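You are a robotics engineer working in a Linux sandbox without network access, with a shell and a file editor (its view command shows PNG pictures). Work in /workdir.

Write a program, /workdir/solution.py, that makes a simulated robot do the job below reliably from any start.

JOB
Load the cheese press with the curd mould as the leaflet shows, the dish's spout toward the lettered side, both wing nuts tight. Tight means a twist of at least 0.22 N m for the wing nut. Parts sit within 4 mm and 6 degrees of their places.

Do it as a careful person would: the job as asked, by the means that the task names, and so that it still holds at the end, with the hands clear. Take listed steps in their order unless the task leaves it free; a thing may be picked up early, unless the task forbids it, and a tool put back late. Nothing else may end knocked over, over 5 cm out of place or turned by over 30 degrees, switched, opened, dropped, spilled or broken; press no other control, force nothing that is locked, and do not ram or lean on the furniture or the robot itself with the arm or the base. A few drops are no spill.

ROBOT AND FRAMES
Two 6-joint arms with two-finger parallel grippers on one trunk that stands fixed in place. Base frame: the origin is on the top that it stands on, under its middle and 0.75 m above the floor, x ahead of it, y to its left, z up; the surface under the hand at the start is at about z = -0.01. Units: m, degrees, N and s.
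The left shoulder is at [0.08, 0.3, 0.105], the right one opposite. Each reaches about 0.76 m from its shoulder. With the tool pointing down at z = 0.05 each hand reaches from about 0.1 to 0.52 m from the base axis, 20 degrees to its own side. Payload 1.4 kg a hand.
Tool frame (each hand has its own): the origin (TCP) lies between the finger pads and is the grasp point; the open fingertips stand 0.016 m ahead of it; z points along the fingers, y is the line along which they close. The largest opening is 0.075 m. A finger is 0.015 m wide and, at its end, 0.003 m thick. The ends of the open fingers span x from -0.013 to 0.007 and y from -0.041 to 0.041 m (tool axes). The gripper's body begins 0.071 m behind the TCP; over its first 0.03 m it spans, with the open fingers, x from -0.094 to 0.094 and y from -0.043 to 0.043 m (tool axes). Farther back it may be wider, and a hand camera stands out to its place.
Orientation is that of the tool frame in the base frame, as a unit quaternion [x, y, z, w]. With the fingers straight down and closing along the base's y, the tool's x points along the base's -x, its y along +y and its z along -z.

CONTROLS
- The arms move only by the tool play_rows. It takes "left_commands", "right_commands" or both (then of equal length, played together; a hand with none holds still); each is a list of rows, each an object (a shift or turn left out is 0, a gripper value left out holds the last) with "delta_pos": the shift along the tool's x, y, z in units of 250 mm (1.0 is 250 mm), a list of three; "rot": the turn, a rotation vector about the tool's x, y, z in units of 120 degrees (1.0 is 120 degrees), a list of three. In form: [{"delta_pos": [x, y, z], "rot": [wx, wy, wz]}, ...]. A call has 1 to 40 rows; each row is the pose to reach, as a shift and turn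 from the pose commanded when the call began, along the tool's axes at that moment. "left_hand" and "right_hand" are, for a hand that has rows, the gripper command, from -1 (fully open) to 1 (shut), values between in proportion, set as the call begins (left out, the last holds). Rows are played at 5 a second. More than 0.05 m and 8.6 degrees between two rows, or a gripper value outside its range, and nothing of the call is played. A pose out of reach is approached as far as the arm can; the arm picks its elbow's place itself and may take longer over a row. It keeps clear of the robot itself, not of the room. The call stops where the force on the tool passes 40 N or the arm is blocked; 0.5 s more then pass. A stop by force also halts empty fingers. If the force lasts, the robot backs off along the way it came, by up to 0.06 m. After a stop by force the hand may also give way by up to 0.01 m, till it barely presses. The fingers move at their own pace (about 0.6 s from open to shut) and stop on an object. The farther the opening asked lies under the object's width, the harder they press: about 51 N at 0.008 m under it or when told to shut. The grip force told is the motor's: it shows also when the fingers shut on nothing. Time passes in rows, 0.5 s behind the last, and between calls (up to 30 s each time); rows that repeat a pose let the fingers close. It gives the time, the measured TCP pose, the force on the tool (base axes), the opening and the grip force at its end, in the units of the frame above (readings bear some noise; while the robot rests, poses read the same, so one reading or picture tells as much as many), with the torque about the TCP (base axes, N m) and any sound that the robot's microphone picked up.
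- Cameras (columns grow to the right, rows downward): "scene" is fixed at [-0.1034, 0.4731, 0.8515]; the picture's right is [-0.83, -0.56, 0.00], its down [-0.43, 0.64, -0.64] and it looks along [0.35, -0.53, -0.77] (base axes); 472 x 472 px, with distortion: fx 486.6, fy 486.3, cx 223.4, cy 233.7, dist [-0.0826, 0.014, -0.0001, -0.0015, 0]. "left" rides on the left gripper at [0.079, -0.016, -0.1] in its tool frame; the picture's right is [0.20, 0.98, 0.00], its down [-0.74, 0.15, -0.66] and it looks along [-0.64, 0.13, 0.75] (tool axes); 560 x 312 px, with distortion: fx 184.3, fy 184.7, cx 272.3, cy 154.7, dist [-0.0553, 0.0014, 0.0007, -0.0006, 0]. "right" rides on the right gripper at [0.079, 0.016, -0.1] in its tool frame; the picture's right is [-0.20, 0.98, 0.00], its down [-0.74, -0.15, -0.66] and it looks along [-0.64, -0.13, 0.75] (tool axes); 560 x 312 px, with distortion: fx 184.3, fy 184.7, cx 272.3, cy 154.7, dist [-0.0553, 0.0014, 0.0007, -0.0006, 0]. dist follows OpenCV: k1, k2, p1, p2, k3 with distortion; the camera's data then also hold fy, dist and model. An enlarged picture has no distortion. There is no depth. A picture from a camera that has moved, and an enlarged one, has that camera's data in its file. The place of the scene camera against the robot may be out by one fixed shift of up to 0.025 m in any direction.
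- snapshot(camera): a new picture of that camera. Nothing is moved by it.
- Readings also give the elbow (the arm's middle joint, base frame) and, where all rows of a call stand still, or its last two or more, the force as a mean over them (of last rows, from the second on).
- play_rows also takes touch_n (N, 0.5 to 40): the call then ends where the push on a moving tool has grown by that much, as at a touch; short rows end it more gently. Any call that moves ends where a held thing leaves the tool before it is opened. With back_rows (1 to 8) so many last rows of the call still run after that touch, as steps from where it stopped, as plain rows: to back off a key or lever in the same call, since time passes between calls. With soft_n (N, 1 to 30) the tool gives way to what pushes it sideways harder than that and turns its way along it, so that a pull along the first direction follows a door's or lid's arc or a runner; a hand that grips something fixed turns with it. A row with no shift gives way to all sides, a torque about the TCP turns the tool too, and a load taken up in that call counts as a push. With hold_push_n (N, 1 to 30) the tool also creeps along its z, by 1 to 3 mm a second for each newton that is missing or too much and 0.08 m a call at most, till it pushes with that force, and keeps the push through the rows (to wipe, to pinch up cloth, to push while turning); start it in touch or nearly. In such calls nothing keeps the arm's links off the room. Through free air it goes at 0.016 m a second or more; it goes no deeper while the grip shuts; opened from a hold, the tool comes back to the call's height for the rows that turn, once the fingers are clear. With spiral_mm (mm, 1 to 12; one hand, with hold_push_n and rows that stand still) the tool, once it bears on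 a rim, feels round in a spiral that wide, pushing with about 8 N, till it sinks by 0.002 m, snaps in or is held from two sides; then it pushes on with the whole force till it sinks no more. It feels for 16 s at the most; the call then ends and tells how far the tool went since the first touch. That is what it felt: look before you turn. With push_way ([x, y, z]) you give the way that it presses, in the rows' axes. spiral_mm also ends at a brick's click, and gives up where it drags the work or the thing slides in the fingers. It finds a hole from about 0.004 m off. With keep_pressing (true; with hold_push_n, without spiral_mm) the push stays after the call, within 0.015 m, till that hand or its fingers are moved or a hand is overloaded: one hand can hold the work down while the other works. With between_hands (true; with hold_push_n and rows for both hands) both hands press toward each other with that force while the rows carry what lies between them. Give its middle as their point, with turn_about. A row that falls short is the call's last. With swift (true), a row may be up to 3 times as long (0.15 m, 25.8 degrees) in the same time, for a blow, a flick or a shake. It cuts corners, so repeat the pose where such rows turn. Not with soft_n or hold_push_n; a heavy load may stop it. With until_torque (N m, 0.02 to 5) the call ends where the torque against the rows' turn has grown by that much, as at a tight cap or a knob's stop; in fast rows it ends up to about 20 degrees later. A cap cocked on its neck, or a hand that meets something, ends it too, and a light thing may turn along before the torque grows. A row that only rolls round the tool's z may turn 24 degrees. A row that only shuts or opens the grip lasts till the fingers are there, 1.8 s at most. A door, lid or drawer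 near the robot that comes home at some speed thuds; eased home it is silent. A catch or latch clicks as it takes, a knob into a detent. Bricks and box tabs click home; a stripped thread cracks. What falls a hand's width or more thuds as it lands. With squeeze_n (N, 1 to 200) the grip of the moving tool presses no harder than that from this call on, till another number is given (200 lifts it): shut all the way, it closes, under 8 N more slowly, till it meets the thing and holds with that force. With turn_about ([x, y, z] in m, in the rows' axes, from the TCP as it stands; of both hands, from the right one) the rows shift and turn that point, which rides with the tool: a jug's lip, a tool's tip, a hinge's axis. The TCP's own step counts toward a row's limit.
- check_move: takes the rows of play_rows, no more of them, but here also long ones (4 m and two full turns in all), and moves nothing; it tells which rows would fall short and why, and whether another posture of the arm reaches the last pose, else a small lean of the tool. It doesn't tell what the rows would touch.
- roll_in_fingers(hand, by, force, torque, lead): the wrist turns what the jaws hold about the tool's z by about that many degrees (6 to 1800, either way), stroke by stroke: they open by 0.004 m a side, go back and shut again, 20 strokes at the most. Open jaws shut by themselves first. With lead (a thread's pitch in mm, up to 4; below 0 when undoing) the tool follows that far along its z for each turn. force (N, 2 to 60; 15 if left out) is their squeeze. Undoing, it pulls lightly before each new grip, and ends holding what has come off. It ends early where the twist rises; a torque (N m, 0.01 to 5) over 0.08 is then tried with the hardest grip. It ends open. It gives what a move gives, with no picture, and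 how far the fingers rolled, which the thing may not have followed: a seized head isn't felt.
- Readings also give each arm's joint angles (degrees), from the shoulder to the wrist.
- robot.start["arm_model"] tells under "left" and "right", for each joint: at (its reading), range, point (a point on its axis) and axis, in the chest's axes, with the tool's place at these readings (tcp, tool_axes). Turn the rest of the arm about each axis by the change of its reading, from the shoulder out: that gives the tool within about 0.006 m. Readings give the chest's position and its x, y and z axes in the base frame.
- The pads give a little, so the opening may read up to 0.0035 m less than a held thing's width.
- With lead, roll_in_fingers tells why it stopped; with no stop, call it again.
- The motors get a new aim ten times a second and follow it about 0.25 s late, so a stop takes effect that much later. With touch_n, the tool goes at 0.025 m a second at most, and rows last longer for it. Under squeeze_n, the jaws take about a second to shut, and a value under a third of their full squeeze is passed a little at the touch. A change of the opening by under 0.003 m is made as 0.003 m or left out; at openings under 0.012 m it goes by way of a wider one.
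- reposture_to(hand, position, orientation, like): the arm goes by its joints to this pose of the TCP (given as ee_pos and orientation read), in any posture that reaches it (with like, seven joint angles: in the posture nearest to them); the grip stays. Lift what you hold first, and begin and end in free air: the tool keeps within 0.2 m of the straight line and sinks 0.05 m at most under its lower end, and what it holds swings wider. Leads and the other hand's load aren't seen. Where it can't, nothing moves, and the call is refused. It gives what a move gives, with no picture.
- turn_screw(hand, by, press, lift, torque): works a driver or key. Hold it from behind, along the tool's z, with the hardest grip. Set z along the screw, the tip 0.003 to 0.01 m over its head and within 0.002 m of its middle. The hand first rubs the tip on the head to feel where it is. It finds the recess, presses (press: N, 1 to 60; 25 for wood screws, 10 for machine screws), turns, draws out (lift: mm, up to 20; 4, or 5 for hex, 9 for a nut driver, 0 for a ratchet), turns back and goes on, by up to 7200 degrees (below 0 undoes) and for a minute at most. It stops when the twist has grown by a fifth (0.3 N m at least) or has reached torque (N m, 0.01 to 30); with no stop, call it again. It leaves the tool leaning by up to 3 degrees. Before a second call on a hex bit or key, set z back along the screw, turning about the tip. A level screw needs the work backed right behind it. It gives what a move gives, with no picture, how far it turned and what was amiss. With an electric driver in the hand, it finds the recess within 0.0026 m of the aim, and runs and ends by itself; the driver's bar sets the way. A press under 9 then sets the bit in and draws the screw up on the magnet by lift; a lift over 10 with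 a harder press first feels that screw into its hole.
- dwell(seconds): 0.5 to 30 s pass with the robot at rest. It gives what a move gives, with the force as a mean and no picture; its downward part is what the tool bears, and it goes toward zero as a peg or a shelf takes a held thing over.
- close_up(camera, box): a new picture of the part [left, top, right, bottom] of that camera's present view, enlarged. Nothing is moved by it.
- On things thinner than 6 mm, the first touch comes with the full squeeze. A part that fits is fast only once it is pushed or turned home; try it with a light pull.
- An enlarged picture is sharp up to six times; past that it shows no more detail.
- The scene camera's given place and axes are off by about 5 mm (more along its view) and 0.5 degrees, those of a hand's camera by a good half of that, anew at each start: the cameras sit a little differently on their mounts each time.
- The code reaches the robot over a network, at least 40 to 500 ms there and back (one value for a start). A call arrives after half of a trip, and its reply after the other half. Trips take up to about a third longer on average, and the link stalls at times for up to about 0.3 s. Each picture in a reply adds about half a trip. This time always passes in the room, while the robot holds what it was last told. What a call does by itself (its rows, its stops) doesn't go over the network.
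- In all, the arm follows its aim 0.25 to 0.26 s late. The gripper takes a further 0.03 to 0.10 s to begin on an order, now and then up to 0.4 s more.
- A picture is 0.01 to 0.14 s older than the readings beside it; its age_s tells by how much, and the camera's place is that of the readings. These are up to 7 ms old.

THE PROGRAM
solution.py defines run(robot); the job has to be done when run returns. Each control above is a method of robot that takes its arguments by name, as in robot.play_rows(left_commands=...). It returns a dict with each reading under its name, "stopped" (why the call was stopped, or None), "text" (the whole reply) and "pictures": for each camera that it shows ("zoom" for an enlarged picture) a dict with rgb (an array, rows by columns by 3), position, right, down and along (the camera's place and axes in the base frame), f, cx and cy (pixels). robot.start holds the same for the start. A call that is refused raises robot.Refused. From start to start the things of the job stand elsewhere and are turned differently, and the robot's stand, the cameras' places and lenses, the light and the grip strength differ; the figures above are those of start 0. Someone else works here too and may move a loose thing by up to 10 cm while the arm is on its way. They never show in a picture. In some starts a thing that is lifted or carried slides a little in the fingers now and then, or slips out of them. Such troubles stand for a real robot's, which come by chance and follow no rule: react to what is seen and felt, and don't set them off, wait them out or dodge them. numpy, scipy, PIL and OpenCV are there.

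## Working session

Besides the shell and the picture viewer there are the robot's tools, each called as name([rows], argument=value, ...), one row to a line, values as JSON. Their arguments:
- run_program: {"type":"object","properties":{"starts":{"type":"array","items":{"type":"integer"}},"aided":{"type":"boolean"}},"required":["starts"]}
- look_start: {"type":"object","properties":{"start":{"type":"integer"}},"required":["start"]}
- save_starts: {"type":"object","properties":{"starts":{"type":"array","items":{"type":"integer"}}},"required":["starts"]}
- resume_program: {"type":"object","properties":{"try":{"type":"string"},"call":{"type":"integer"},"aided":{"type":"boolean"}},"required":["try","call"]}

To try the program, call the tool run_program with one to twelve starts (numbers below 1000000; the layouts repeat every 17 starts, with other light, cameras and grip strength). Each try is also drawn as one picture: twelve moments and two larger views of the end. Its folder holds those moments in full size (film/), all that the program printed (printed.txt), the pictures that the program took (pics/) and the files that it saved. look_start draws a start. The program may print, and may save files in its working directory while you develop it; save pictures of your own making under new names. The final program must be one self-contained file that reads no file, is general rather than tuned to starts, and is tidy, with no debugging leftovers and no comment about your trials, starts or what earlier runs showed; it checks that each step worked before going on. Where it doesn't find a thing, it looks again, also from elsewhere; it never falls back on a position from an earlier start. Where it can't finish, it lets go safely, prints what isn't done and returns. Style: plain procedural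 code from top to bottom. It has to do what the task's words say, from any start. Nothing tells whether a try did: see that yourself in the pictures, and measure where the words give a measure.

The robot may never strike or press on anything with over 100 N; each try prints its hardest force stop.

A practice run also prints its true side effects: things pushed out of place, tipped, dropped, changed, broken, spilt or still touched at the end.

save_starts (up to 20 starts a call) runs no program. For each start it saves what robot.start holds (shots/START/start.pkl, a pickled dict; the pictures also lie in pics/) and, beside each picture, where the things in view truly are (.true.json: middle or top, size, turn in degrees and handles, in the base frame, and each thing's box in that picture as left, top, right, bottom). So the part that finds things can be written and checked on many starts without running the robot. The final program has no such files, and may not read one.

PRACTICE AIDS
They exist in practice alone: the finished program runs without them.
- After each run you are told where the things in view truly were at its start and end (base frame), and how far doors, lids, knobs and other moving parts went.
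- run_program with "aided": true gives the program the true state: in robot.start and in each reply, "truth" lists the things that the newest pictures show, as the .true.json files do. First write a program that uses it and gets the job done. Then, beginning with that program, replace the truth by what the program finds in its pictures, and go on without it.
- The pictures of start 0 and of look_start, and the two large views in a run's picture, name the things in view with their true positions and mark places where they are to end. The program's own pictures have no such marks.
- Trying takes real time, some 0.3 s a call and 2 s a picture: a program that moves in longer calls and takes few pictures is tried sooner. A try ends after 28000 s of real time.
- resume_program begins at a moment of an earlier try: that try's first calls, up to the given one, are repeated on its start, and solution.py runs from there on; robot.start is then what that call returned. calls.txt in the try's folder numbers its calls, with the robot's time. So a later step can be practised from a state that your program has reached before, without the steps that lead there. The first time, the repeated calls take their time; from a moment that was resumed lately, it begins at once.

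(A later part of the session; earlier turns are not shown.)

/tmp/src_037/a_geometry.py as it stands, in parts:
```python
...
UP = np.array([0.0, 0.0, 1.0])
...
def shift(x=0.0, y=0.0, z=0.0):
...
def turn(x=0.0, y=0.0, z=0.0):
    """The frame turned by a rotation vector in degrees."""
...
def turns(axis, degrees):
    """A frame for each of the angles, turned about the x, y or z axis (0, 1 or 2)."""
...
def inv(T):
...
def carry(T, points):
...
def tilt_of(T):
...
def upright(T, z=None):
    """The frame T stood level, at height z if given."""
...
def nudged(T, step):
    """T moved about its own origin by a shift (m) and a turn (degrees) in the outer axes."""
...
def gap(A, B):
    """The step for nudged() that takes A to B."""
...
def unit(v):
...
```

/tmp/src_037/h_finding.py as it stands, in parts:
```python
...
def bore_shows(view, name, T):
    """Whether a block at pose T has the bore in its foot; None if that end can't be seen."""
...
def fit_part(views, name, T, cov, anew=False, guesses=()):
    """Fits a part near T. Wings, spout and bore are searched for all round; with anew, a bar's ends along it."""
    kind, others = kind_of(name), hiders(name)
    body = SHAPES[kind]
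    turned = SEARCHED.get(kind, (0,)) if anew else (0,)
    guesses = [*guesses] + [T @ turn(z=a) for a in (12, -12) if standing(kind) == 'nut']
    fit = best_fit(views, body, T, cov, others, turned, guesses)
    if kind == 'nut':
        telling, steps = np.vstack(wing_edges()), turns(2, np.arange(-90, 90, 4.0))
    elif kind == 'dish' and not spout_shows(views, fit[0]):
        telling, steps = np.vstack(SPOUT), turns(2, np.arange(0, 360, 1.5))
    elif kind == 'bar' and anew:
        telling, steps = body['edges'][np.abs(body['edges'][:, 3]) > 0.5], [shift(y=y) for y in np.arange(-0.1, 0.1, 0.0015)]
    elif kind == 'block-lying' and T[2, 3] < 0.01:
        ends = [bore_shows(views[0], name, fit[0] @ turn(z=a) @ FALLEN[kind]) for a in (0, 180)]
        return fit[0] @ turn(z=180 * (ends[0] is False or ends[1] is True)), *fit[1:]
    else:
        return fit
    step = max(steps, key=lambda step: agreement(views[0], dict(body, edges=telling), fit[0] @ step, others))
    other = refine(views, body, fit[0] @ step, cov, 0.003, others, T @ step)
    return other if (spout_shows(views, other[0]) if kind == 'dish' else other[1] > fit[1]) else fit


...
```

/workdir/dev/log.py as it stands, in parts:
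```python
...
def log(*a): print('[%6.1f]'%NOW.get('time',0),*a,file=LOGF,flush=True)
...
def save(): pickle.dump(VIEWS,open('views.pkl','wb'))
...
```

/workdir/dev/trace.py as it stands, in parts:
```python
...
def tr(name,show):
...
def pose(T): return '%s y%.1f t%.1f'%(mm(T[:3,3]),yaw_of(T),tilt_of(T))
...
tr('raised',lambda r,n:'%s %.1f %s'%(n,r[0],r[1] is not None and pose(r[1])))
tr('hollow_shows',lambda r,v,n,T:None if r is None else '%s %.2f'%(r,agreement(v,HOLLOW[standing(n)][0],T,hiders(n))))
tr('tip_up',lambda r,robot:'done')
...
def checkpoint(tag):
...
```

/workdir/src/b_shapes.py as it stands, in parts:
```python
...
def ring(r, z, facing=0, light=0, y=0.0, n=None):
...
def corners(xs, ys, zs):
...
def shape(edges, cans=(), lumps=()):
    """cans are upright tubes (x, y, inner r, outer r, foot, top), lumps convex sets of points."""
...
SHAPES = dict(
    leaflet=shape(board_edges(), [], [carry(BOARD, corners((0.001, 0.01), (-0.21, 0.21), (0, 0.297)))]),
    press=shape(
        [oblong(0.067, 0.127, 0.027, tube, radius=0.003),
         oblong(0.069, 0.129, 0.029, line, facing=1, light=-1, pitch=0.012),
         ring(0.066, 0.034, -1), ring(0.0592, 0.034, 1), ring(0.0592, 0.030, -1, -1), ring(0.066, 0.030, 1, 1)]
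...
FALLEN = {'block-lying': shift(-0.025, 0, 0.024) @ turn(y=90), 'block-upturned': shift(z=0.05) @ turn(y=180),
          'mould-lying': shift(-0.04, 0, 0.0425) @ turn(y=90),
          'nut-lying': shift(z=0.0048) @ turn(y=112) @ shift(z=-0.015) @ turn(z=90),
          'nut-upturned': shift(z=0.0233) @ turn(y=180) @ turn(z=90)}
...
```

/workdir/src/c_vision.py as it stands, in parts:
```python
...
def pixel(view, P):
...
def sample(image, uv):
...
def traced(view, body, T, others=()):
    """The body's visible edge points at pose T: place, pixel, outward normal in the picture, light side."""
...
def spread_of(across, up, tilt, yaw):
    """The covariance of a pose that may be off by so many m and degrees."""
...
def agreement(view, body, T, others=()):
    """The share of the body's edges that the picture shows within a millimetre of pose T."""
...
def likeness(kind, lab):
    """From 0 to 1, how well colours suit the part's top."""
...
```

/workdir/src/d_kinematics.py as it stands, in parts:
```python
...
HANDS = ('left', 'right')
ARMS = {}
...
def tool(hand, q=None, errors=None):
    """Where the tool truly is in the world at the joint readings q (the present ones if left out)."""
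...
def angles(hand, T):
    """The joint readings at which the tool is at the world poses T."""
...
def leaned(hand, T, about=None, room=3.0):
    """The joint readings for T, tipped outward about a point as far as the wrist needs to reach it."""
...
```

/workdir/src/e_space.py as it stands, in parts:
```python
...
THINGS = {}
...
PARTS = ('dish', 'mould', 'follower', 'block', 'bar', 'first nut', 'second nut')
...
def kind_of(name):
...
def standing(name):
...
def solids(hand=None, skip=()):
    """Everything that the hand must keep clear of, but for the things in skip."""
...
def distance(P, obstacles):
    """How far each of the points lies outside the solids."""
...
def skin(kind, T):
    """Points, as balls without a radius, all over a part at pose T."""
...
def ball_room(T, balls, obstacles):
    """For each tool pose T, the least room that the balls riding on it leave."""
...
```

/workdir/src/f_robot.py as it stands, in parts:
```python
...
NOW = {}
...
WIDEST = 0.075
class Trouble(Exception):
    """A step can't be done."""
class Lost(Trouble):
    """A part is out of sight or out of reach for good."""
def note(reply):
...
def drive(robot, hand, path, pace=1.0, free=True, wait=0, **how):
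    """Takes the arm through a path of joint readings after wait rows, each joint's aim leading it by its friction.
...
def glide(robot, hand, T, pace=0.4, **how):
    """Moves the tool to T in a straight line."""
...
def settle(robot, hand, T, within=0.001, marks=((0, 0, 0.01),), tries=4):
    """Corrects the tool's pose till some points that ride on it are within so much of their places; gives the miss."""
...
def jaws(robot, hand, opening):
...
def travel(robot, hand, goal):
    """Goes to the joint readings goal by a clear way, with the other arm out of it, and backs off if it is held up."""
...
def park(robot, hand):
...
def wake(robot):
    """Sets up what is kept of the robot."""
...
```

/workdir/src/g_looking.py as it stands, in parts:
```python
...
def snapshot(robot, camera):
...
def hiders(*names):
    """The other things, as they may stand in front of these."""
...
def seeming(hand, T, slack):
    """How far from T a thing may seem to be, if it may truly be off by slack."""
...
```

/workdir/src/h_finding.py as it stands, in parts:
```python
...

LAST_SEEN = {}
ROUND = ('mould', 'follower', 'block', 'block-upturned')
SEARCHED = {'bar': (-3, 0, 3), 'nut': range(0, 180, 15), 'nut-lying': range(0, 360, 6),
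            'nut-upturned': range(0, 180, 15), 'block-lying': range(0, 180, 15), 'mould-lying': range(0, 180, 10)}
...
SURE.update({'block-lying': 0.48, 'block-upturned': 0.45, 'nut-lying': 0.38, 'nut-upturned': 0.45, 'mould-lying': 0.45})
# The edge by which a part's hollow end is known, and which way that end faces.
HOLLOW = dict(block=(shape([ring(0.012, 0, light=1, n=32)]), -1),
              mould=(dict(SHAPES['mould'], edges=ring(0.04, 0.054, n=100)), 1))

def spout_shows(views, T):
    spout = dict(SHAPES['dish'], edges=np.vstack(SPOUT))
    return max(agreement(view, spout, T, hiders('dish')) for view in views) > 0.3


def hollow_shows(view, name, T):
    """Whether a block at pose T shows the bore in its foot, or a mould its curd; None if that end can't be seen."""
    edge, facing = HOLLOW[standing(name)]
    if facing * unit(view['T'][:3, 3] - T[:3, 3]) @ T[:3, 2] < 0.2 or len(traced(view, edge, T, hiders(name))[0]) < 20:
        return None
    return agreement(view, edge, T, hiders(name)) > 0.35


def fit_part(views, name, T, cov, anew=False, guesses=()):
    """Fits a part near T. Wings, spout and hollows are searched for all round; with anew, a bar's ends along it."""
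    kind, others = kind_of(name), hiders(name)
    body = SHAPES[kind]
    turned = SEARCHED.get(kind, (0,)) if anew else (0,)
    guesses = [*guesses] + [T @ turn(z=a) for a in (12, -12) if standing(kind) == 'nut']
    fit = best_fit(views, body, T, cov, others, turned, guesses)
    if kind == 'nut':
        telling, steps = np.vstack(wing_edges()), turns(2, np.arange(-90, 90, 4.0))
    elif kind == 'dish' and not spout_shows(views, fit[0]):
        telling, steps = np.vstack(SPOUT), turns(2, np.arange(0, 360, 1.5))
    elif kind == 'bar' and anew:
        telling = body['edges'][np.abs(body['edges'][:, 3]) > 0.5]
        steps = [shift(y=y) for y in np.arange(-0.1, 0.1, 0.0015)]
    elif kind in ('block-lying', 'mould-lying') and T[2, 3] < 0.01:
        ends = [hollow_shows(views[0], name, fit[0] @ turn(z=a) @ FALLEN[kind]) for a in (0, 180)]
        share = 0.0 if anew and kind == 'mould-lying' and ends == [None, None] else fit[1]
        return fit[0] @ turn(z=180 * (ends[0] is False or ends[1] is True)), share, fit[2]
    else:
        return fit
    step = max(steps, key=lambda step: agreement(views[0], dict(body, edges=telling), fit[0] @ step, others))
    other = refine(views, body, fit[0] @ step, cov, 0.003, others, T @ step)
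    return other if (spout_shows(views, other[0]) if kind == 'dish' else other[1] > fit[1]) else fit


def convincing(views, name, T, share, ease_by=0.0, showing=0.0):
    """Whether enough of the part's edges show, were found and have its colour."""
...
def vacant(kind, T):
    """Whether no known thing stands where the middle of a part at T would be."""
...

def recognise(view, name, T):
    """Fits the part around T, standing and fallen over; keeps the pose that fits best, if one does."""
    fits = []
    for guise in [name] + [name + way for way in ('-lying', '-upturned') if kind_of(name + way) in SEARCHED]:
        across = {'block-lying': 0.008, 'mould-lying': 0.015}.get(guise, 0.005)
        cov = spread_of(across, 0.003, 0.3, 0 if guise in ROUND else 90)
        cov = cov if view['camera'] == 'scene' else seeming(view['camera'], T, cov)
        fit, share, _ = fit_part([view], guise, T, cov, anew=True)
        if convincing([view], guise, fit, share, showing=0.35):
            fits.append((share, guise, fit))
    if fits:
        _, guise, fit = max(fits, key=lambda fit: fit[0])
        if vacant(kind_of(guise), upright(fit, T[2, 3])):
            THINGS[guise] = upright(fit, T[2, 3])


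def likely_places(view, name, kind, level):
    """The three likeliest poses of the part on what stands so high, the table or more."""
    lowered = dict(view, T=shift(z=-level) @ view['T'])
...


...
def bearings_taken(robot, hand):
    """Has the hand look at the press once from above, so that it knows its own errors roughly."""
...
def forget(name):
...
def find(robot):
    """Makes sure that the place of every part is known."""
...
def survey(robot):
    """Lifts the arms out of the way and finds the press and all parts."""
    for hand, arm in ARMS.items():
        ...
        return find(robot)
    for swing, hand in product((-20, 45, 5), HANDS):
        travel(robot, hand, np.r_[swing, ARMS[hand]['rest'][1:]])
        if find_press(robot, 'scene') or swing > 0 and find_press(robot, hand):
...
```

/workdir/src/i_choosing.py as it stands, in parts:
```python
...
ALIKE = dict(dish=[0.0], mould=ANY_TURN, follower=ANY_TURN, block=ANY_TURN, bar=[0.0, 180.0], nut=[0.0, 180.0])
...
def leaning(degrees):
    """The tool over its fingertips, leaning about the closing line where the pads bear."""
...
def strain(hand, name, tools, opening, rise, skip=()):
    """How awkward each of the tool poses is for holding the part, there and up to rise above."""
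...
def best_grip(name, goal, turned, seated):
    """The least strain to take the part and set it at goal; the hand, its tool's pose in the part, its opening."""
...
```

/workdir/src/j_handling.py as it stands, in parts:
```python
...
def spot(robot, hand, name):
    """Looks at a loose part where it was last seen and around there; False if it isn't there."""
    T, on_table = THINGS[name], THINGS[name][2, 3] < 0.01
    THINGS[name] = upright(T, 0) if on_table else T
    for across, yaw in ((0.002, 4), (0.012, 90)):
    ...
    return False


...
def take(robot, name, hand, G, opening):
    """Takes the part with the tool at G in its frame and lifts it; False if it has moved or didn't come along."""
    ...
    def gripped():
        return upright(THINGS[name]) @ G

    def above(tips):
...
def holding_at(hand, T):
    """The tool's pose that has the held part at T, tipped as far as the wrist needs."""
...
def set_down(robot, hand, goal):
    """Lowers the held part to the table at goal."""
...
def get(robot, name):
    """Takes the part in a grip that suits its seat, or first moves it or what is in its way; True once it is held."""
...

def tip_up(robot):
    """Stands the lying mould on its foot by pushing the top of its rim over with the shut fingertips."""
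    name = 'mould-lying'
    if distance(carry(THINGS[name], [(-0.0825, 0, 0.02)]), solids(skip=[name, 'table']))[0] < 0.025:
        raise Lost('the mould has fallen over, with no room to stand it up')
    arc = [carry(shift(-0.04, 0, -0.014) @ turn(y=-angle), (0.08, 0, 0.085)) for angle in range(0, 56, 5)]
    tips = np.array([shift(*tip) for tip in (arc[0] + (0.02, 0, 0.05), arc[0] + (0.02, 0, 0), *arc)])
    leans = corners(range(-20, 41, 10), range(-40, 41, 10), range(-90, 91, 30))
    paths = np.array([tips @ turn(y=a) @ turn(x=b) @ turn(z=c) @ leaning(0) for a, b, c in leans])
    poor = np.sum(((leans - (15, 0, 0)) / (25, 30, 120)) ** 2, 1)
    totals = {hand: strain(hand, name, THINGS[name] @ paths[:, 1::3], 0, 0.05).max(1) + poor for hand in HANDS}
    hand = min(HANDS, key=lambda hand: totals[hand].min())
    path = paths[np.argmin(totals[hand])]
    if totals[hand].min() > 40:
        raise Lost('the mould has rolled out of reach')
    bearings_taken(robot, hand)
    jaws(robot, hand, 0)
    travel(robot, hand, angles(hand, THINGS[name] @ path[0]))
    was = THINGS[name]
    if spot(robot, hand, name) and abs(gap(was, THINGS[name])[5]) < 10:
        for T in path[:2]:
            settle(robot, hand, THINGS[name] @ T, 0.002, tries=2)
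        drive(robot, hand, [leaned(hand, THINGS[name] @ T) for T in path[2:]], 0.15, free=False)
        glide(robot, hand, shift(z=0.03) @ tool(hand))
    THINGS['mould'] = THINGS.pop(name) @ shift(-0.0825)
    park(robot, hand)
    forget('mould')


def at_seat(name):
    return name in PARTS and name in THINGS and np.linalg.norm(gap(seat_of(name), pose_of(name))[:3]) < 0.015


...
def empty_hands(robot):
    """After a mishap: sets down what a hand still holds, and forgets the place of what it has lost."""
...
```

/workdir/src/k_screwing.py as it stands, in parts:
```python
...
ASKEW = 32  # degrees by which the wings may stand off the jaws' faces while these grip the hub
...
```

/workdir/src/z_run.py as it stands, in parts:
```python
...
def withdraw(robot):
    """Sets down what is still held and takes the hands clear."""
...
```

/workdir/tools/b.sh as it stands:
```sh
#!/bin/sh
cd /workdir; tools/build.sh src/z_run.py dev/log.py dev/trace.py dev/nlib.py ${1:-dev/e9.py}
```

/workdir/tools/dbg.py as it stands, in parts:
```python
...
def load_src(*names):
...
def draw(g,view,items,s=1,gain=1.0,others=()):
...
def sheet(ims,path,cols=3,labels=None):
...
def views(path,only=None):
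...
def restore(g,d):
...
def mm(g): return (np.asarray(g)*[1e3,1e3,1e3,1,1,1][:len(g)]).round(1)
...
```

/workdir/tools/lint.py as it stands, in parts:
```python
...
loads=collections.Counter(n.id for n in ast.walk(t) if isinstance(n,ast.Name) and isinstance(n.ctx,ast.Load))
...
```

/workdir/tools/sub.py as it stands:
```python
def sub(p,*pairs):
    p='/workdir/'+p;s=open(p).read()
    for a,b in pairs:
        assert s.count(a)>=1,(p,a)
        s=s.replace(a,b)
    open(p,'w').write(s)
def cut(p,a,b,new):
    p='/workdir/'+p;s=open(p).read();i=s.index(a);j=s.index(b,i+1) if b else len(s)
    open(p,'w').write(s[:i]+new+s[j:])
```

```bash
cd /workdir && grep -n "def bore_shows" -B1 -A10 /tmp/final_v1.py; grep -n "bore_shows" -A2 /tmp/final_v1.py | tail -8; cat src/a_geometry.py | grep -A8 -E "^def (upright|nudged|corners|turns|gap)" ; sed -n 125,150p src/i_choosing.py; sed -n 140,220p src/e_space.py
```

```text
1224-
1225:def bore_shows(view, name, T):
1226-    """Whether a block at pose T has the bore in its foot; None if that end can't be seen."""
1227-    bore = shape([ring(0.012, 0, light=1, n=32)])
1228-    if unit(view['T'][:3, 3] - T[:3, 3]) @ T[:3, 2] > -0.2 or len(traced(view, bore, T, hiders(name))[0]) < 20:
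1229-        return None
1230-    return agreement(view, bore, T, hiders(name)) > 0.35
1231-
1232-
1233-def fit_part(views, name, T, cov, anew=False, guesses=()):
1234-    """Fits a part near T. Wings, spout and bore are searched for all round; with anew, a bar's ends along it."""
1235-    kind, others = kind_of(name), hiders(name)
--
1248:        ends = [bore_shows(views[0], name, fit[0] @ turn(z=a) @ FALLEN[kind]) for a in (0, 180)]
1249-        return fit[0] @ turn(z=180 * (ends[0] is False or ends[1] is True)), *fit[1:]
1250-    else:
--
1564:    return bore_shows(look_at(robot, hand, 'block'), 'block', THINGS['block'] @ FALLEN['block-upturned'])
1565-
1566-
def turns(axis, degrees):
    """A frame for each of the angles, turned about the x, y or z axis (0, 1 or 2)."""
    a = np.radians(degrees)
    T = np.tile(np.eye(4), np.shape(a) + (1, 1))
    i, j = (axis + 1) % 3, (axis + 2) % 3
    T[..., i, i] = T[..., j, j] = np.cos(a)
    T[..., i, j], T[..., j, i] = -np.sin(a), np.sin(a)
    return T

--
def upright(T, z=None):
    """The frame T stood level, at height z if given."""
    return shift(T[0, 3], T[1, 3], T[2, 3] if z is None else z) @ turn(z=yaw_of(T))


def nudged(T, step):
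    """T moved about its own origin by a shift (m) and a turn (degrees) in the outer axes."""
    U = turn(*step[3:]) @ T
    U[:3, 3] = T[:3, 3] + step[:3]
    return U


def gap(A, B):
    """The step for nudged() that takes A to B."""
    return np.r_[B[:3, 3] - A[:3, 3], rotvec(B @ inv(A))]


def wrap(angle):
    return (angle + 180) % 360 - 180


def stopover(name):
    """A free place on the table where the part can be set down and taken anew for its seat, and the strain of that."""
    kind, best = kind_of(name), (np.inf, None)
    poor, turned = grips(kind)[2], np.arange(0, 360, 15.0) if kind not in ROUND else ANY_TURN
    first = [strains(hand, name, THINGS[name], ALIKE[kind]).min(0) + poor for hand in HANDS]
    last = [strains(hand, name, seat_of(name), end_turns(name), True).min(0) + poor for hand in HANDS]
    obstacles = solids(skip=[name, 'table'])
    for spot in free_spots(name):
        poses = shift(*spot) @ turns(2, turned)
        there = [strains(hand, name, shift(*spot), turned) for hand in HANDS]
        legs = [np.min([(strained + end).min(1) for strained, end in zip(there, ends)], 0) for ends in (first, last)]
        if kind in ROUND:
            legs = [np.full_like(leg, leg.min()) for leg in legs]
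        elif kind != 'dish':
            legs = [np.minimum(leg, np.roll(leg, len(turned) // 2)) for leg in legs]
        total = legs[0] + legs[1] + 12 * np.exp(-ball_room(poses, skin(kind, np.eye(4)), obstacles) / 0.01)
        if total.min() < best[0]:
            best = total.min(), poses[np.argmin(total)]
    return best
    nearest = shoulder + upper * np.clip(np.sum((P - shoulder) * upper, -1) / ARMS[hand]['upper'] ** 2, 0, 1)[..., None]
    own = np.linalg.norm(P - nearest, axis=-1) - balls[:, 3] - 0.052
    return np.min([ball_room(T, balls, obstacles), own.min(-1), distance(on_links, obstacles).min(-1) - 0.038], 0)


def paced(hand, path, pace):
    """The path of joint angles with steps put in, so that none is longer than pace times a plain row."""
    rows = [path[0]]
    for a, b in zip(path, path[1:]):
        T = links(hand, np.linspace(a, b, 5))[1]
        shifts = np.linalg.norm(np.diff(T[:, :3, 3], axis=0), axis=1)
        turned = np.degrees(np.linalg.norm(np.diff(T[:, :3, :3], axis=0), axis=(1, 2))) / np.sqrt(2)
        count = 4 * max(shifts.max() / 0.03, turned.max() / 5.4, np.abs(b - a).max() / 32) / pace
        rows += list(np.linspace(a, b, max(1, int(np.ceil(count))) + 1)[1:])
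    return np.array(rows)


def ways_to(hand, goal):
    """Some paths to the joint readings goal: straight, over the top at several heights, and bowed in or out."""
    def displaced(q, height, outward=0.0):
        T = tool(hand, q)
        way = turn(z=bearing(hand, T[:3, 3]))[:3, 0]
        return leaned(hand, shift(*(outward * way + max(height - T[2, 3], 0) * UP)) @ T)

    start = ARMS[hand]['q']
    ways, up, down = [[start, goal]], [start], [goal]
    for height in np.arange(min(tool(hand, q)[2, 3] for q in (start, goal)) + 0.025, 0.36, 0.025):
        up = up + [displaced(start, height)] * int(height > tool(hand, start)[2, 3])
        down = [displaced(goal, height)] * int(height > tool(hand, goal)[2, 3]) + down
        ways += [up + [goal], [start] + down, up + down]
        for outward in (-0.14, -0.07, 0.07):
            bow = [displaced(up[-1] + (down[0] - up[-1]) * share, height, outward) for share in (0.2, 0.8)]
            ways += [up + bow + down, [start] + bow + [goal], up + bow + [goal], [start] + bow + down]
    return [paced(hand, np.array(way), 0.6) for way in ways if spare(hand, np.array(way)[1:-1]).min(initial=9) > 2]


def route(hand, goal):
    """The shortest way to the joint readings goal that keeps clear of everything, or None."""
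    arm = ARMS[hand]
    balls, obstacles = finger_balls(arm['opening']), solids(hand, [arm['load']])
    if arm['load']:
        balls = np.vstack([balls, skin(kind_of(arm['load']), arm['hold'])])
    # A loose part may have been put anywhere since it was seen, so the way keeps above them all if it can.
    clutter = [(shift(), 2, 2, 0, max([0] + [height_of(name) for name in PARTS if name not in PLACED + [arm['load']]]))]

    def need(room, slope, most):
        return np.minimum(np.minimum(room[0] + slope, room[-1] + slope[-1] - slope) - 0.002, most)

    best, least = None, 0.5
    for way in sorted(ways_to(hand, goal), key=len):
        T = tool(hand, way)
        room = np.minimum(ball_room(T, balls, obstacles), arm_room(hand, way, obstacles))
        wanted = need(room, 0.002 * np.arange(len(way)), MARGIN)
        height = ball_room(T, balls, clutter)
        gone = np.r_[0, np.cumsum(np.linalg.norm(np.diff(T[:, :2, 3], axis=0), axis=1))]
        short = max(np.max((wanted - room) / np.maximum(wanted, 0.005)),
                    np.max(need(height, 0.6 * gone, 0.015) - height) / 0.2)
        if short < least:
            best, least = way[1:], short
        if short < 0.02:
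            break
    return best
```

```bash
cd /workdir && python3 - <<'E'
import sys;sys.path.insert(0,'tools')
from sub import *
cut('src/h_finding.py',"# The edge by which a part's hollow","\n\ndef spout_shows","")
cut('src/h_finding.py',"def hollow_shows","def fit_part",'''def bore_shows(view, name, T):
    """Whether a block at pose T has the bore in its foot; None if that end can't be seen."""
    bore = shape([ring(0.012, 0, light=1, n=32)])
    if unit(view['T'][:3, 3] - T[:3, 3]) @ T[:3, 2] > -0.2 or len(traced(view, bore, T, hiders(name))[0]) < 20:
        return None
    return agreement(view, bore, T, hiders(name)) > 0.35


def speckle(view, T):
    """How clearly the wall of a mould at pose T shows the drain holes next to its foot."""
    wall = carry(T, np.vstack([ring(0.0425, z, n=200)[:, :3] for z in np.arange(0.007, 0.023, 0.001)]))
    facing = unit(wall - carry(T, (0, 0, 0.015))) @ unit(view['T'][:3, 3] - T[:3, 3]) > 0.3
    size = int(0.006 * view['f'][0] / np.linalg.norm(view['T'][:3, 3] - T[:3, 3])) + 2
    light = view['lab'][..., 0]
    dark = cv2.morphologyEx(light, cv2.MORPH_BLACKHAT, np.ones((size, size), np.uint8)) / (light + 20)
    return np.sum(facing * (sample(dark, pixel(view, wall)[None])[0] > 0.08)) / (facing.sum() + 50)


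''')
sub('src/h_finding.py',
("Wings, spout and hollows are","Wings, spout and bore are"),
("""    elif kind in ('block-lying', 'mould-lying') and T[2, 3] < 0.01:
        ends = [hollow_shows(views[0], name, fit[0] @ turn(z=a) @ FALLEN[kind]) for a in (0, 180)]
        share = 0.0 if anew and kind == 'mould-lying' and ends == [None, None] else fit[1]
        return fit[0] @ turn(z=180 * (ends[0] is False or ends[1] is True)), share, fit[2]
""","""    elif kind == 'block-lying' and T[2, 3] < 0.01:
        ends = [bore_shows(views[0], name, fit[0] @ turn(z=a) @ FALLEN[kind]) for a in (0, 180)]
        return fit[0] @ turn(z=180 * (ends[0] is False or ends[1] is True)), *fit[1:]
    elif kind == 'mould-lying' and anew:
        return max(fit[0] @ turns(2, (0, 180)), key=lambda U: speckle(views[0], U @ FALLEN[kind])), *fit[1:]
"""),
("""    for swing, hand in product((-20, 45, 5), HANDS):
""","""    for hand, swing in product(HANDS, (-20, 5, 25, 45, 65)):
"""))
cut('src/h_finding.py',"def recognise","def likely_places",'''def propped(kind, T):
    """Poses near T in which the part rests on the table and on the press's edge, if that is close."""
    off = carry(inv(THINGS['press']), T[:3, 3])
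    away = THINGS['press'][:3, :3] @ (off - np.clip(off, (-0.04, -0.1, -1), (0.04, 0.1, 1)))
    body = skin(kind, np.eye(4))[:, :3]
    if np.linalg.norm(away) > 0.05 + np.abs(body[:, :2]).max():
        return []
    poses = [nudged(T, np.r_[0, 0, 0, angle * np.cross(UP, unit(away))]) for angle in (10, 20, 30, 40)]
    return [shift(z=-carry(U, body)[:, 2].min()) @ U for U in poses]


def recognise(view, name, T):
    """Fits the part around T, standing and, if it was lost, fallen or propped up; keeps the pose that fits best."""
    ways = [(name, T)]
    if name in LAST_SEEN and name in PARTS[:5]:
        ways += [(name, U) for U in propped(name, T)]
    ways += [(name + way, T) for way in ('-lying', '-upturned') if kind_of(name + way) in SEARCHED]
    fits = []
    for guise, U in ways:
        level = tilt_of(U) < 1
        across = {'block-lying': 0.008, 'mould-lying': 0.015}.get(guise, 0.005 if level else 0.015)
        cov = spread_of(across, 0.003, 0.3 if level else 5, 0 if guise in ROUND else 90)
        cov = cov if view['camera'] == 'scene' else seeming(view['camera'], U, cov)
        fit, share, _ = fit_part([view], guise, U, cov, anew=True)
        if convincing([view], guise, fit, share, showing=0.35) and (level or tilt_of(fit) > ASKEW):
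            fits.append((share, guise, upright(fit, T[2, 3])) if level else (share - 0.08, guise, fit))
    if fits:
        _, guise, fit = max(fits, key=lambda fit: fit[0])
        if vacant(kind_of(guise), fit):
            THINGS[guise] = fit


''')
sub('src/h_finding.py',("LAST_SEEN = {}\n","LAST_SEEN = {}\nASKEW = 6  # a part tilted by more degrees than this is propped up on something\n"))
sub('src/j_handling.py',("hollow_shows(","bore_shows("),
("""THINGS[name], THINGS[name][2, 3] < 0.01
""","""THINGS[name], THINGS[name][2, 3] < 0.01 and tilt_of(THINGS[name]) < ASKEW
"""),
("        return upright(THINGS[name]) @ G\n","        return (THINGS[name] if tilt_of(was) > ASKEW else upright(THINGS[name])) @ G\n"))
cut('src/j_handling.py',"def tip_up","def at_seat",'''def tip_up(robot):
    """Stands the lying mould on its foot by pushing the top of its rim over with one pad, which leans under it."""
    name = 'mould-lying'
    if distance(carry(THINGS[name], [(-0.0825, 0, 0.02)]), solids(skip=[name, 'table']))[0] < 0.015:
        raise Lost('the mould has fallen over, with no room to stand it up')
    arc = [carry(shift(-0.045) @ turn(y=-angle), (0.08, 0, 0.085)) for angle in range(0, 46, 5)]
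    rim = np.array([shift(*point) for point in (arc[0] + (0.03, 0, 0.04), arc[0] + (0.02, 0, 0), *arc)])
    leans = corners(range(10, 41, 5), range(-30, 31, 10), (-25, 0, 25))
    paths = np.array([rim @ turn(y=a) @ turn(x=b) @ turn(z=c) @ shift(-WIDEST / 2, 0, -0.018) @ turn(z=side)
                      @ leaning(0) for side in (90, -90) for a, b, c in leans])
    poor = np.tile(np.sum(((leans - (25, 0, 0)) / (10, 25, 30)) ** 2, 1), 2)
    totals = {hand: strain(hand, name, THINGS[name] @ paths[:, 1:6:2], WIDEST, 0).max(1) + poor for hand in HANDS}
    hand = min(HANDS, key=lambda hand: totals[hand].min())
    path, was = paths[np.argmin(totals[hand])], THINGS[name]
    if totals[hand].min() > 40:
        raise Lost('the mould has rolled out of reach')
    bearings_taken(robot, hand)
    jaws(robot, hand, WIDEST)
    travel(robot, hand, leaned(hand, was @ path[0], room=4))
    if spot(robot, hand, name) and abs(gap(was, THINGS[name])[5]) < 10:
        for T in path[:2]:
            settle(robot, hand, THINGS[name] @ T, 0.002, tries=2)
        drive(robot, hand, [leaned(hand, THINGS[name] @ T) for T in path[2:]], 0.15, free=False)
        glide(robot, hand, shift(z=0.03) @ tool(hand), 0.15)
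    THINGS['mould'] = THINGS.pop(name) @ shift(-0.0825)
    park(robot, hand)
    forget('mould')


''')
sub('dev/trace.py',("tr('hollow_shows',lambda r,v,n,T:None if r is None else '%s %.2f'%(r,agreement(v,HOLLOW[standing(n)][0],T,hiders(n))))","tr('speckle',lambda r,v,T:'%.3f'%r)"))
E
cat > /tmp/v.py <<'E'
import sys;sys.path.insert(0,'tools')
from dbg import *
import time
g=load_src();ims=[];L=[]
sp=g['speckle']
def speckle(v,T):
    r=sp(v,T);print('   speckle %.3f'%r,end='');return r
g['speckle']=speckle
fp=g['fit_part']
def fit_part(v,n,T,*a,**k):
    r=fp(v,n,T,*a,**k);print('  ',n,round(g['tilt_of'](T)),round(g['tilt_of'](r[0])),round(r[1],2));return r
g['fit_part']=fit_part
for s,n in ((3,31),(13,30),(56,78),(67,18),(1,25),(1,33),(8,41)):
    V=views('runs/040_start%d'%s,{n});d=V[n];restore(g,d);v=d['view'];g['LAST_SEEN']['mould']=0
    t=time.time();g['recognise'](v,'mould',d['fits'][0][1]);f=[(k,T) for k,T in g['THINGS'].items() if 'mould' in k]
    print(s,[(k,mm(T[:3,3]),round(g['yaw_of'](T)),round(g['tilt_of'](T))) for k,T in f],time.time()-t)
    im=draw(g,v,f);ims.append(cv2.resize(im,None,fx=.6,fy=.6,interpolation=cv2.INTER_AREA));L.append('%d %d'%(s,n))
sheet(ims,'/tmp/a.png',4,L)
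E
python3 /tmp/v.py
```

```text
   mould 0 0 0.12
   speckle 0.045   speckle 0.000   mould-lying 0 1 0.53
3 [('mould-lying', array([ 431.8, -271.2,    0. ]), 124, 0)] 0.5863676071166992
   mould 0 0 0.06
   speckle 0.049   speckle 0.000   mould-lying 0 0 0.71
13 [('mould-lying', array([143.3,  25. ,   0. ]), 139, 0)] 0.5796506404876709
   mould 0 0 0.14
   speckle 0.092   speckle 0.160   mould-lying 0 0 0.39
56 [] 0.4668769836425781
   mould 0 0 0.09
   mould 10 23 0.69
   mould 20 23 0.68
   mould 30 23 0.66
   mould 40 23 0.64
   speckle 0.011   speckle 0.003   mould-lying 0 0 0.36
67 [] 1.1276729106903076
   mould 0 0 0.16
   speckle 0.061   speckle 0.000   mould-lying 0 1 0.76
1 [('mould-lying', array([191.2, 331.4,   0. ]), 108, 0)] 0.5906424522399902
   mould 0 0 0.17
   mould 10 7 0.18
   mould 20 17 0.13
   mould 30 27 0.1
   mould 40 28 0.12
   speckle 0.061   speckle 0.000   mould-lying 0 1 0.78
1 [('mould-lying', array([205.8, 285.5,   0. ]), 109, 0)] 1.164642333984375
   mould 0 0 0.75
   speckle 0.007   speckle 0.000   mould-lying 0 0 0.45
8 [('mould', array([445. , 386.3,   0. ]), 0, 0)] 0.5267031192779541
```

```bash
cd /workdir && cat >> /tmp/v.py <<'E'
V=views('runs/040_start67',{18});d=V[18];restore(g,d);v=d['view'];globals().update(g)
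U=propped('mould',d['fits'][0][1])[1];fit,share,_=fp([v],'mould',U,spread_of(.015,.003,5,0),anew=True)
print(fit,share,convincing([v],'mould',fit,share,showing=.35),vacant('mould',fit),[(k,mm(T[:3,3])) for k,T in THINGS.items()])
_, uv, normal, _ = traced(v, SHAPES['mould'], fit, hiders('mould'));lab=sample(v['lab'], (uv - 2 * normal)[None]);print(lab.mean(1),likeness('mould',lab).mean(),len(uv))
E
python3 /tmp/v.py | tail -6
```

```text
8 [('mould', array([445. , 386.3,   0. ]), 0, 0)] 0.538322925567627
[[ 0.9226 -0.0023  0.3857  0.4116]
 [-0.0048  0.9998  0.0174  0.0757]
 [-0.3857 -0.0179  0.9225  0.0079]
 [ 0.      0.      0.      1.    ]] 0.6846470044351604 True True [('press', array([306.3,  20.9,   0. ])), ('leaflet', array([564. ,  33.3,   0. ])), ('dish', array([234.6, 226.8,   0. ])), ('follower', array([ 449.1, -168.7,    0. ])), ('block', array([140.3,  21.8,   0. ])), ('bar', array([ 254.3, -251.4,    0. ])), ('first nut', array([ 266. , -161.9,    0. ])), ('second nut', array([215.5, -19. ,   0. ]))]
[[73.0737 -4.4403  7.3068]] 0.9713847 154
```

```bash
cd /workdir && cat >> /tmp/v.py <<'E'
for U in propped('mould',d['fits'][0][1]):
    fit,share,_=fp([v],'mould',U,spread_of(.015,.003,5,0),anew=True)
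    print(mm(fit[:3,3]),share,convincing([v],'mould',fit,share,showing=.35),vacant('mould',fit),tilt_of(fit))
print([(round(float(distance(carry(fit,[(0,0,.04)]),[s])[0]),3)) for s in solids(skip=['table'])])
E
python3 /tmp/v.py | tail -5
```

```text
[413.2  77.9   5.3] 0.691907338208586 True True 22.630564307944862
[411.6  75.7   7.9] 0.6846470044351604 True True 22.712413095588097
[409.9  73.4  10.6] 0.6572892156718925 True True 22.787036660941492
[408.6  71.5  12.8] 0.6371200713293756 True True 22.810893927444013
[0.371, 0.392, 0.385, 0.346, 0.364, 0.431, 0.468, 0.052, 0.115, 0.124, 0.182, 0.139, 0.139, 0.189, 0.259, 0.208, 0.232, 0.264, 0.337, 0.273, 0.27, 0.219, 0.226]
```

```bash
cd /workdir && grep -n ASKEW src/*.py; cat tools/lint.py
```

```text
src/h_finding.py:4:ASKEW = 6  # a part tilted by more degrees than this is propped up on something
src/h_finding.py:101:        if convincing([view], guise, fit, share, showing=0.35) and (level or tilt_of(fit) > ASKEW):
src/j_handling.py:18:    T, on_table = THINGS[name], THINGS[name][2, 3] < 0.01 and tilt_of(THINGS[name]) < ASKEW
src/j_handling.py:83:        return (THINGS[name] if tilt_of(was) > ASKEW else upright(THINGS[name])) @ G
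src/k_screwing.py:10:ASKEW = 32  # degrees by which the wings may stand off the jaws' faces while these grip the hub
src/k_screwing.py:116:        trailing = (were - half + ASKEW) % 180
import ast,re,collections
src=open('/workdir/solution.py').read();t=ast.parse(src)
loads=collections.Counter(n.id for n in ast.walk(t) if isinstance(n,ast.Name) and isinstance(n.ctx,ast.Load))
for n in t.body:
    names=[]
    if isinstance(n,(ast.FunctionDef,ast.ClassDef)): names=[n.name]
    elif isinstance(n,ast.Assign): names=[x.id for tt in n.targets for x in ast.walk(tt) if isinstance(x,ast.Name) and isinstance(x.ctx,ast.Store)]
    elif isinstance(n,(ast.Import,ast.ImportFrom)): names=[a.asname or a.name for a in n.names]
    for k in names:
        if not loads[k]: print('unused',k)
    if isinstance(n,ast.FunctionDef):
        L={x.id for x in ast.walk(n) if isinstance(x,ast.Name) and isinstance(x.ctx,ast.Load)}
        S={x.id for x in ast.walk(n) if isinstance(x,ast.Name) and isinstance(x.ctx,ast.Store)}|{a.arg for a in n.args.args}
        if S-L-{'_'}: print('unused in',n.name,S-L-{'_'})
        d=n.args.args[len(n.args.args)-len(n.args.defaults):]
        calls=[c for c in ast.walk(t) if isinstance(c,ast.Call) and getattr(c.func,'id',None)==n.name]
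        for a in d:
            i=n.args.args.index(a)
            if not any(len(c.args)>i or any(isinstance(x,ast.Starred) for x in c.args) or any(k.arg in(a.arg,None) for k in c.keywords) for c in calls): print('default never overridden',n.name,a.arg)
print('lines',src.count('\n'),'long',[(i+1,len(l)) for i,l in enumerate(src.split('\n')) if len(l)>125])
print([l for l in src.split('\n') if re.search(r'truth|open\(|pickle|print\(|log\(',l)])
```

```bash
cd /workdir && python3 - <<'E'
import sys;sys.path.insert(0,'tools')
from sub import *
sub('src/h_finding.py',("ASKEW = 6 ","PROPPED = 6 "),
("""        return max(fit[0] @ turns(2, (0, 180)), key=lambda U: speckle(views[0], U @ FALLEN[kind])), *fit[1:]
""","""        ends = [speckle(views[0], fit[0] @ turn(z=a) @ FALLEN[kind]) for a in (0, 180)]
        return fit[0] @ turn(z=180 * np.argmax(ends)), fit[1] * (max(ends) > 0.015), fit[2]
"""))
sub('src/j_handling.py',("< ASKEW","< PROPPED"),("> ASKEW","> PROPPED"))
cut('src/h_finding.py',"def propped","def likely_places",'''def propped(name, T):
    """Poses near T in which a wide part that was lost rests on the table and on the press's edge, if that is close."""
    off = carry(inv(THINGS['press']), T[:3, 3])
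    away = THINGS['press'][:3, :3] @ (off - np.clip(off, (-0.04, -0.1, -1), (0.04, 0.1, 1)))
    body = skin(kind_of(name), np.eye(4))[:, :3]
    half = np.abs(body[:, :2]).max()
    if standing(name) not in LAST_SEEN or half < 0.03 or np.linalg.norm(away) > half + 0.06:
        return []
    poses = [nudged(T, np.r_[0, 0, 0, angle * np.cross(UP, unit(away))]) for angle in (10, 22, 36)]
    return [shift(z=-carry(U, body)[:, 2].min()) @ U for U in poses]


def recognise(view, name, T):
    """Fits the part around T, standing, fallen over and propped up; keeps the pose that fits best, if one does."""
    fits = []
    for guise in [name] + [name + way for way in ('-lying', '-upturned') if kind_of(name + way) in SEARCHED]:
        for U in [T] + propped(guise, T):
            across = {'block-lying': 0.008, 'mould-lying': 0.015}.get(guise, 0.005 if U is T else 0.015)
            cov = spread_of(across, 0.003, 0.3 if U is T else 5, 0 if guise in ROUND else 90)
            cov = cov if view['camera'] == 'scene' else seeming(view['camera'], U, cov)
            fit, share, _ = fit_part([view], guise, U, cov, anew=True)
            if U is T and convincing([view], guise, fit, share, showing=0.35):
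                fits.append((share, guise, upright(fit, T[2, 3])))
            elif U is not T and tilt_of(fit) > PROPPED and convincing([view], guise, fit, share, showing=0.35):
                ray = view['T'][:3, 3] - fit[:3, 3]
                fits.append((share - 0.08, guise, shift(*-ray / ray[2] * skin(guise, fit)[:, 2].min()) @ fit))
    if fits:
        _, guise, fit = max(fits, key=lambda fit: fit[0])
        if vacant(kind_of(guise), fit):
            THINGS[guise] = fit


''')
sub('tools/lint.py',("for n in t.body:\n","seen=set()\nfor n in t.body:\n"),("        if not loads[k]:","        if k in seen: print('DUPLICATE',k)\n        seen.add(k)\n        if not loads[k]:"))
E
sed -i '/^V=views(.runs\/040_start67/,$d' /tmp/v.py; python3 /tmp/v.py | grep -v "^  "; tools/build.sh; python3 tools/lint.py
```

```text
3 [('mould-lying', array([ 431.8, -271.2,    0. ]), 124, 0)] 0.5975894927978516
13 [('mould-lying', array([143.3,  25. ,   0. ]), 139, 0)] 0.6091341972351074
56 [] 1.8604702949523926
67 [('mould', array([407. ,  68.9,  16.3]), 0, 23)] 2.165696859359741
1 [('mould-lying', array([191.2, 331.4,   0. ]), 108, 0)] 0.5756564140319824
1 [('mould-lying', array([205.8, 285.5,   0. ]), 109, 0)] 2.3118669986724854
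8 [('mould', array([445. , 386.3,   0. ]), 0, 0)] 0.5416455268859863
unused run
lines 2321 long []
['        print(f\'Stopped, because {trouble}. Not done: {", ".join(undone)}.\')']
```

View /tmp/a.png

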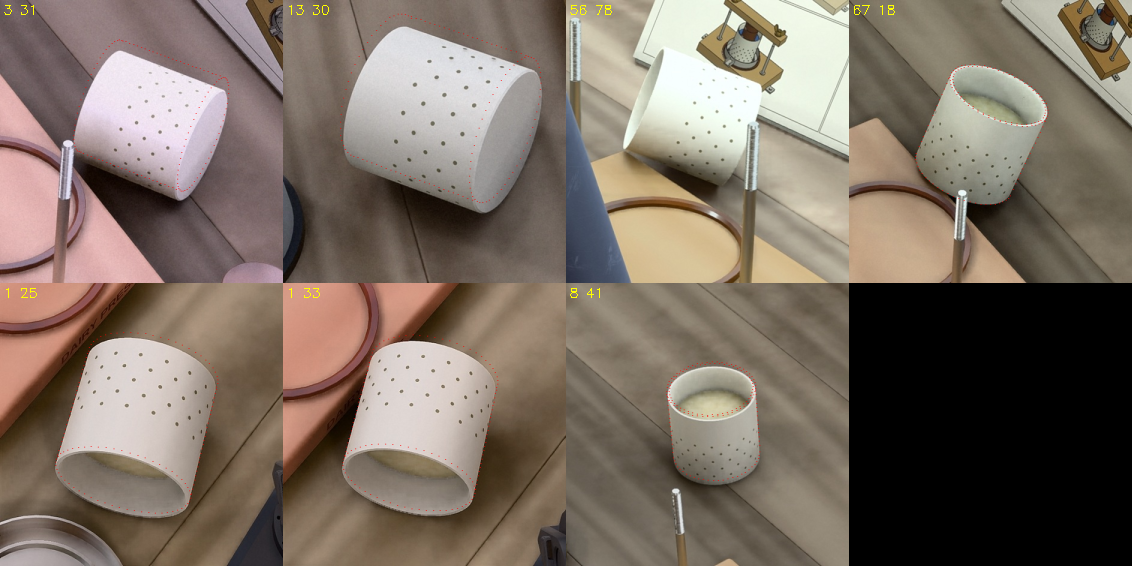

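```bash
cd /workdir && python3 - <<'E'
import sys;sys.path.insert(0,'tools')
from sub import *
sub('src/h_finding.py',("""            if U is T and convincing([view], guise, fit, share, showing=0.35):
                fits.append((share, guise, upright(fit, T[2, 3])))
            elif U is not T and tilt_of(fit) > PROPPED and convincing([view], guise, fit, share, showing=0.35):
                ray = view['T'][:3, 3] - fit[:3, 3]
                fits.append((share - 0.08, guise, shift(*-ray / ray[2] * skin(guise, fit)[:, 2].min()) @ fit))
""","""            if convincing([view], guise, fit, share, showing=0.35) and (U is T or tilt_of(fit) > PROPPED):
                fit, ray = upright(fit) if U is T else fit, view['T'][:3, 3] - fit[:3, 3]
                low = fit[2, 3] - T[2, 3] if U is T else skin(guise, fit)[:, 2].min()
                fits.append((share - 0.08 * (U is not T), guise, shift(*-ray * low / ray[2]) @ fit))
"""))
E
cat > dev/d6.py <<'E'
_fp=find_press
KEY=dict(dish='dish',mould='mould',follower='follower',bar='bar')
def tt(n): return [(t['tilt'],t['centre'],t['yaw']) for t in NOW['truth'] if KEY[n] in t['name']]
def fetch(robot,name):
    for _ in range(7):
        try:
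            empty_hands(robot);find(robot)
            if 'mould-lying' in THINGS: tip_up(robot);snapshot(robot,'scene');log('TIPPED',tt('mould'));continue
            c,hand,G,o=best_grip(name,HOME[name],ALIKE[name],False)
            if c>40: forget(name);raise Trouble('out of reach')
            bearings_taken(robot,hand);jaws(robot,hand,o)
            if take(robot,name,hand,G,o): return hand
        except Lost: raise
        except Trouble: pass
    raise Lost('not fetched')
HOME={}
def run(robot):
    global find_press
    try:
        rng=np.random.default_rng(int(abs(robot.start['pictures']['scene']['position'][2])*1e4)+1)
        if rng.random()<.25: log('NO SCENE PRESS');find_press=lambda robot,c:c!='scene' and _fp(robot,c)
        wake(robot);survey(robot);HOME.update(THINGS)
        for name,topple in rng.permutation(np.array([('dish',0),('follower',0),('bar',0),('mould',0),('mould',1)],object)):
          try:
            hand=fetch(robot,name);home=HOME[name];O=[];r=dict(dish=.058,mould=.042,follower=.038,bar=.07)[name]
            for _ in range(1500 if topple else 300):
                if topple: T=shift(*home[:2,3]+rng.normal(0,.05,2),.065)@turn(z=rng.uniform(0,360))@turn(y=68)@turn(z=rng.uniform(0,360))
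                else: T=THINGS['press']@shift(np.sign(home[0,3]-THINGS['press'][0,3])*(.07+r*rng.uniform(.1,.6)),rng.uniform(-.11,.11),.05)@turn(z=rng.uniform(0,360))
                O.append(T)
            O=np.array(O);c=strain(hand,name,O@inv(ARMS[hand]['hold']),.06,.05)+50*(ball_room(O,skin(name,np.eye(4)),solids(skip=[name,'table']))<.015)
            if c.min()>8: log('NO DROP',name);set_down(robot,hand,home);continue
            T=O[np.argmin(c+rng.uniform(0,3,len(c)))];log('DROPAT',pose(T))
            travel(robot,hand,angles(hand,holding_at(hand,T)))
            ARMS[hand].update(load=None,sag=ARMS[hand]['light']);jaws(robot,hand,.06)
            glide(robot,hand,tool(hand)@shift(z=-.03));glide(robot,hand,shift(z=.05)@tool(hand))
            THINGS[name]=upright(T,0);forget(name);park(robot,hand)
            note(robot.dwell(seconds=5));snapshot(robot,'scene');log('DROP',name,tt(name));checkpoint('%s%d'%(name,topple))
            hand=fetch(robot,name);set_down(robot,hand,home);log('RECOVERED',name)
          except Lost: raise
          except Trouble: pass
    except Exception: log(traceback.format_exc())
    withdraw(robot)
    save()
E
tools/b.sh dev/d6.py
```

```text
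(no output)
```

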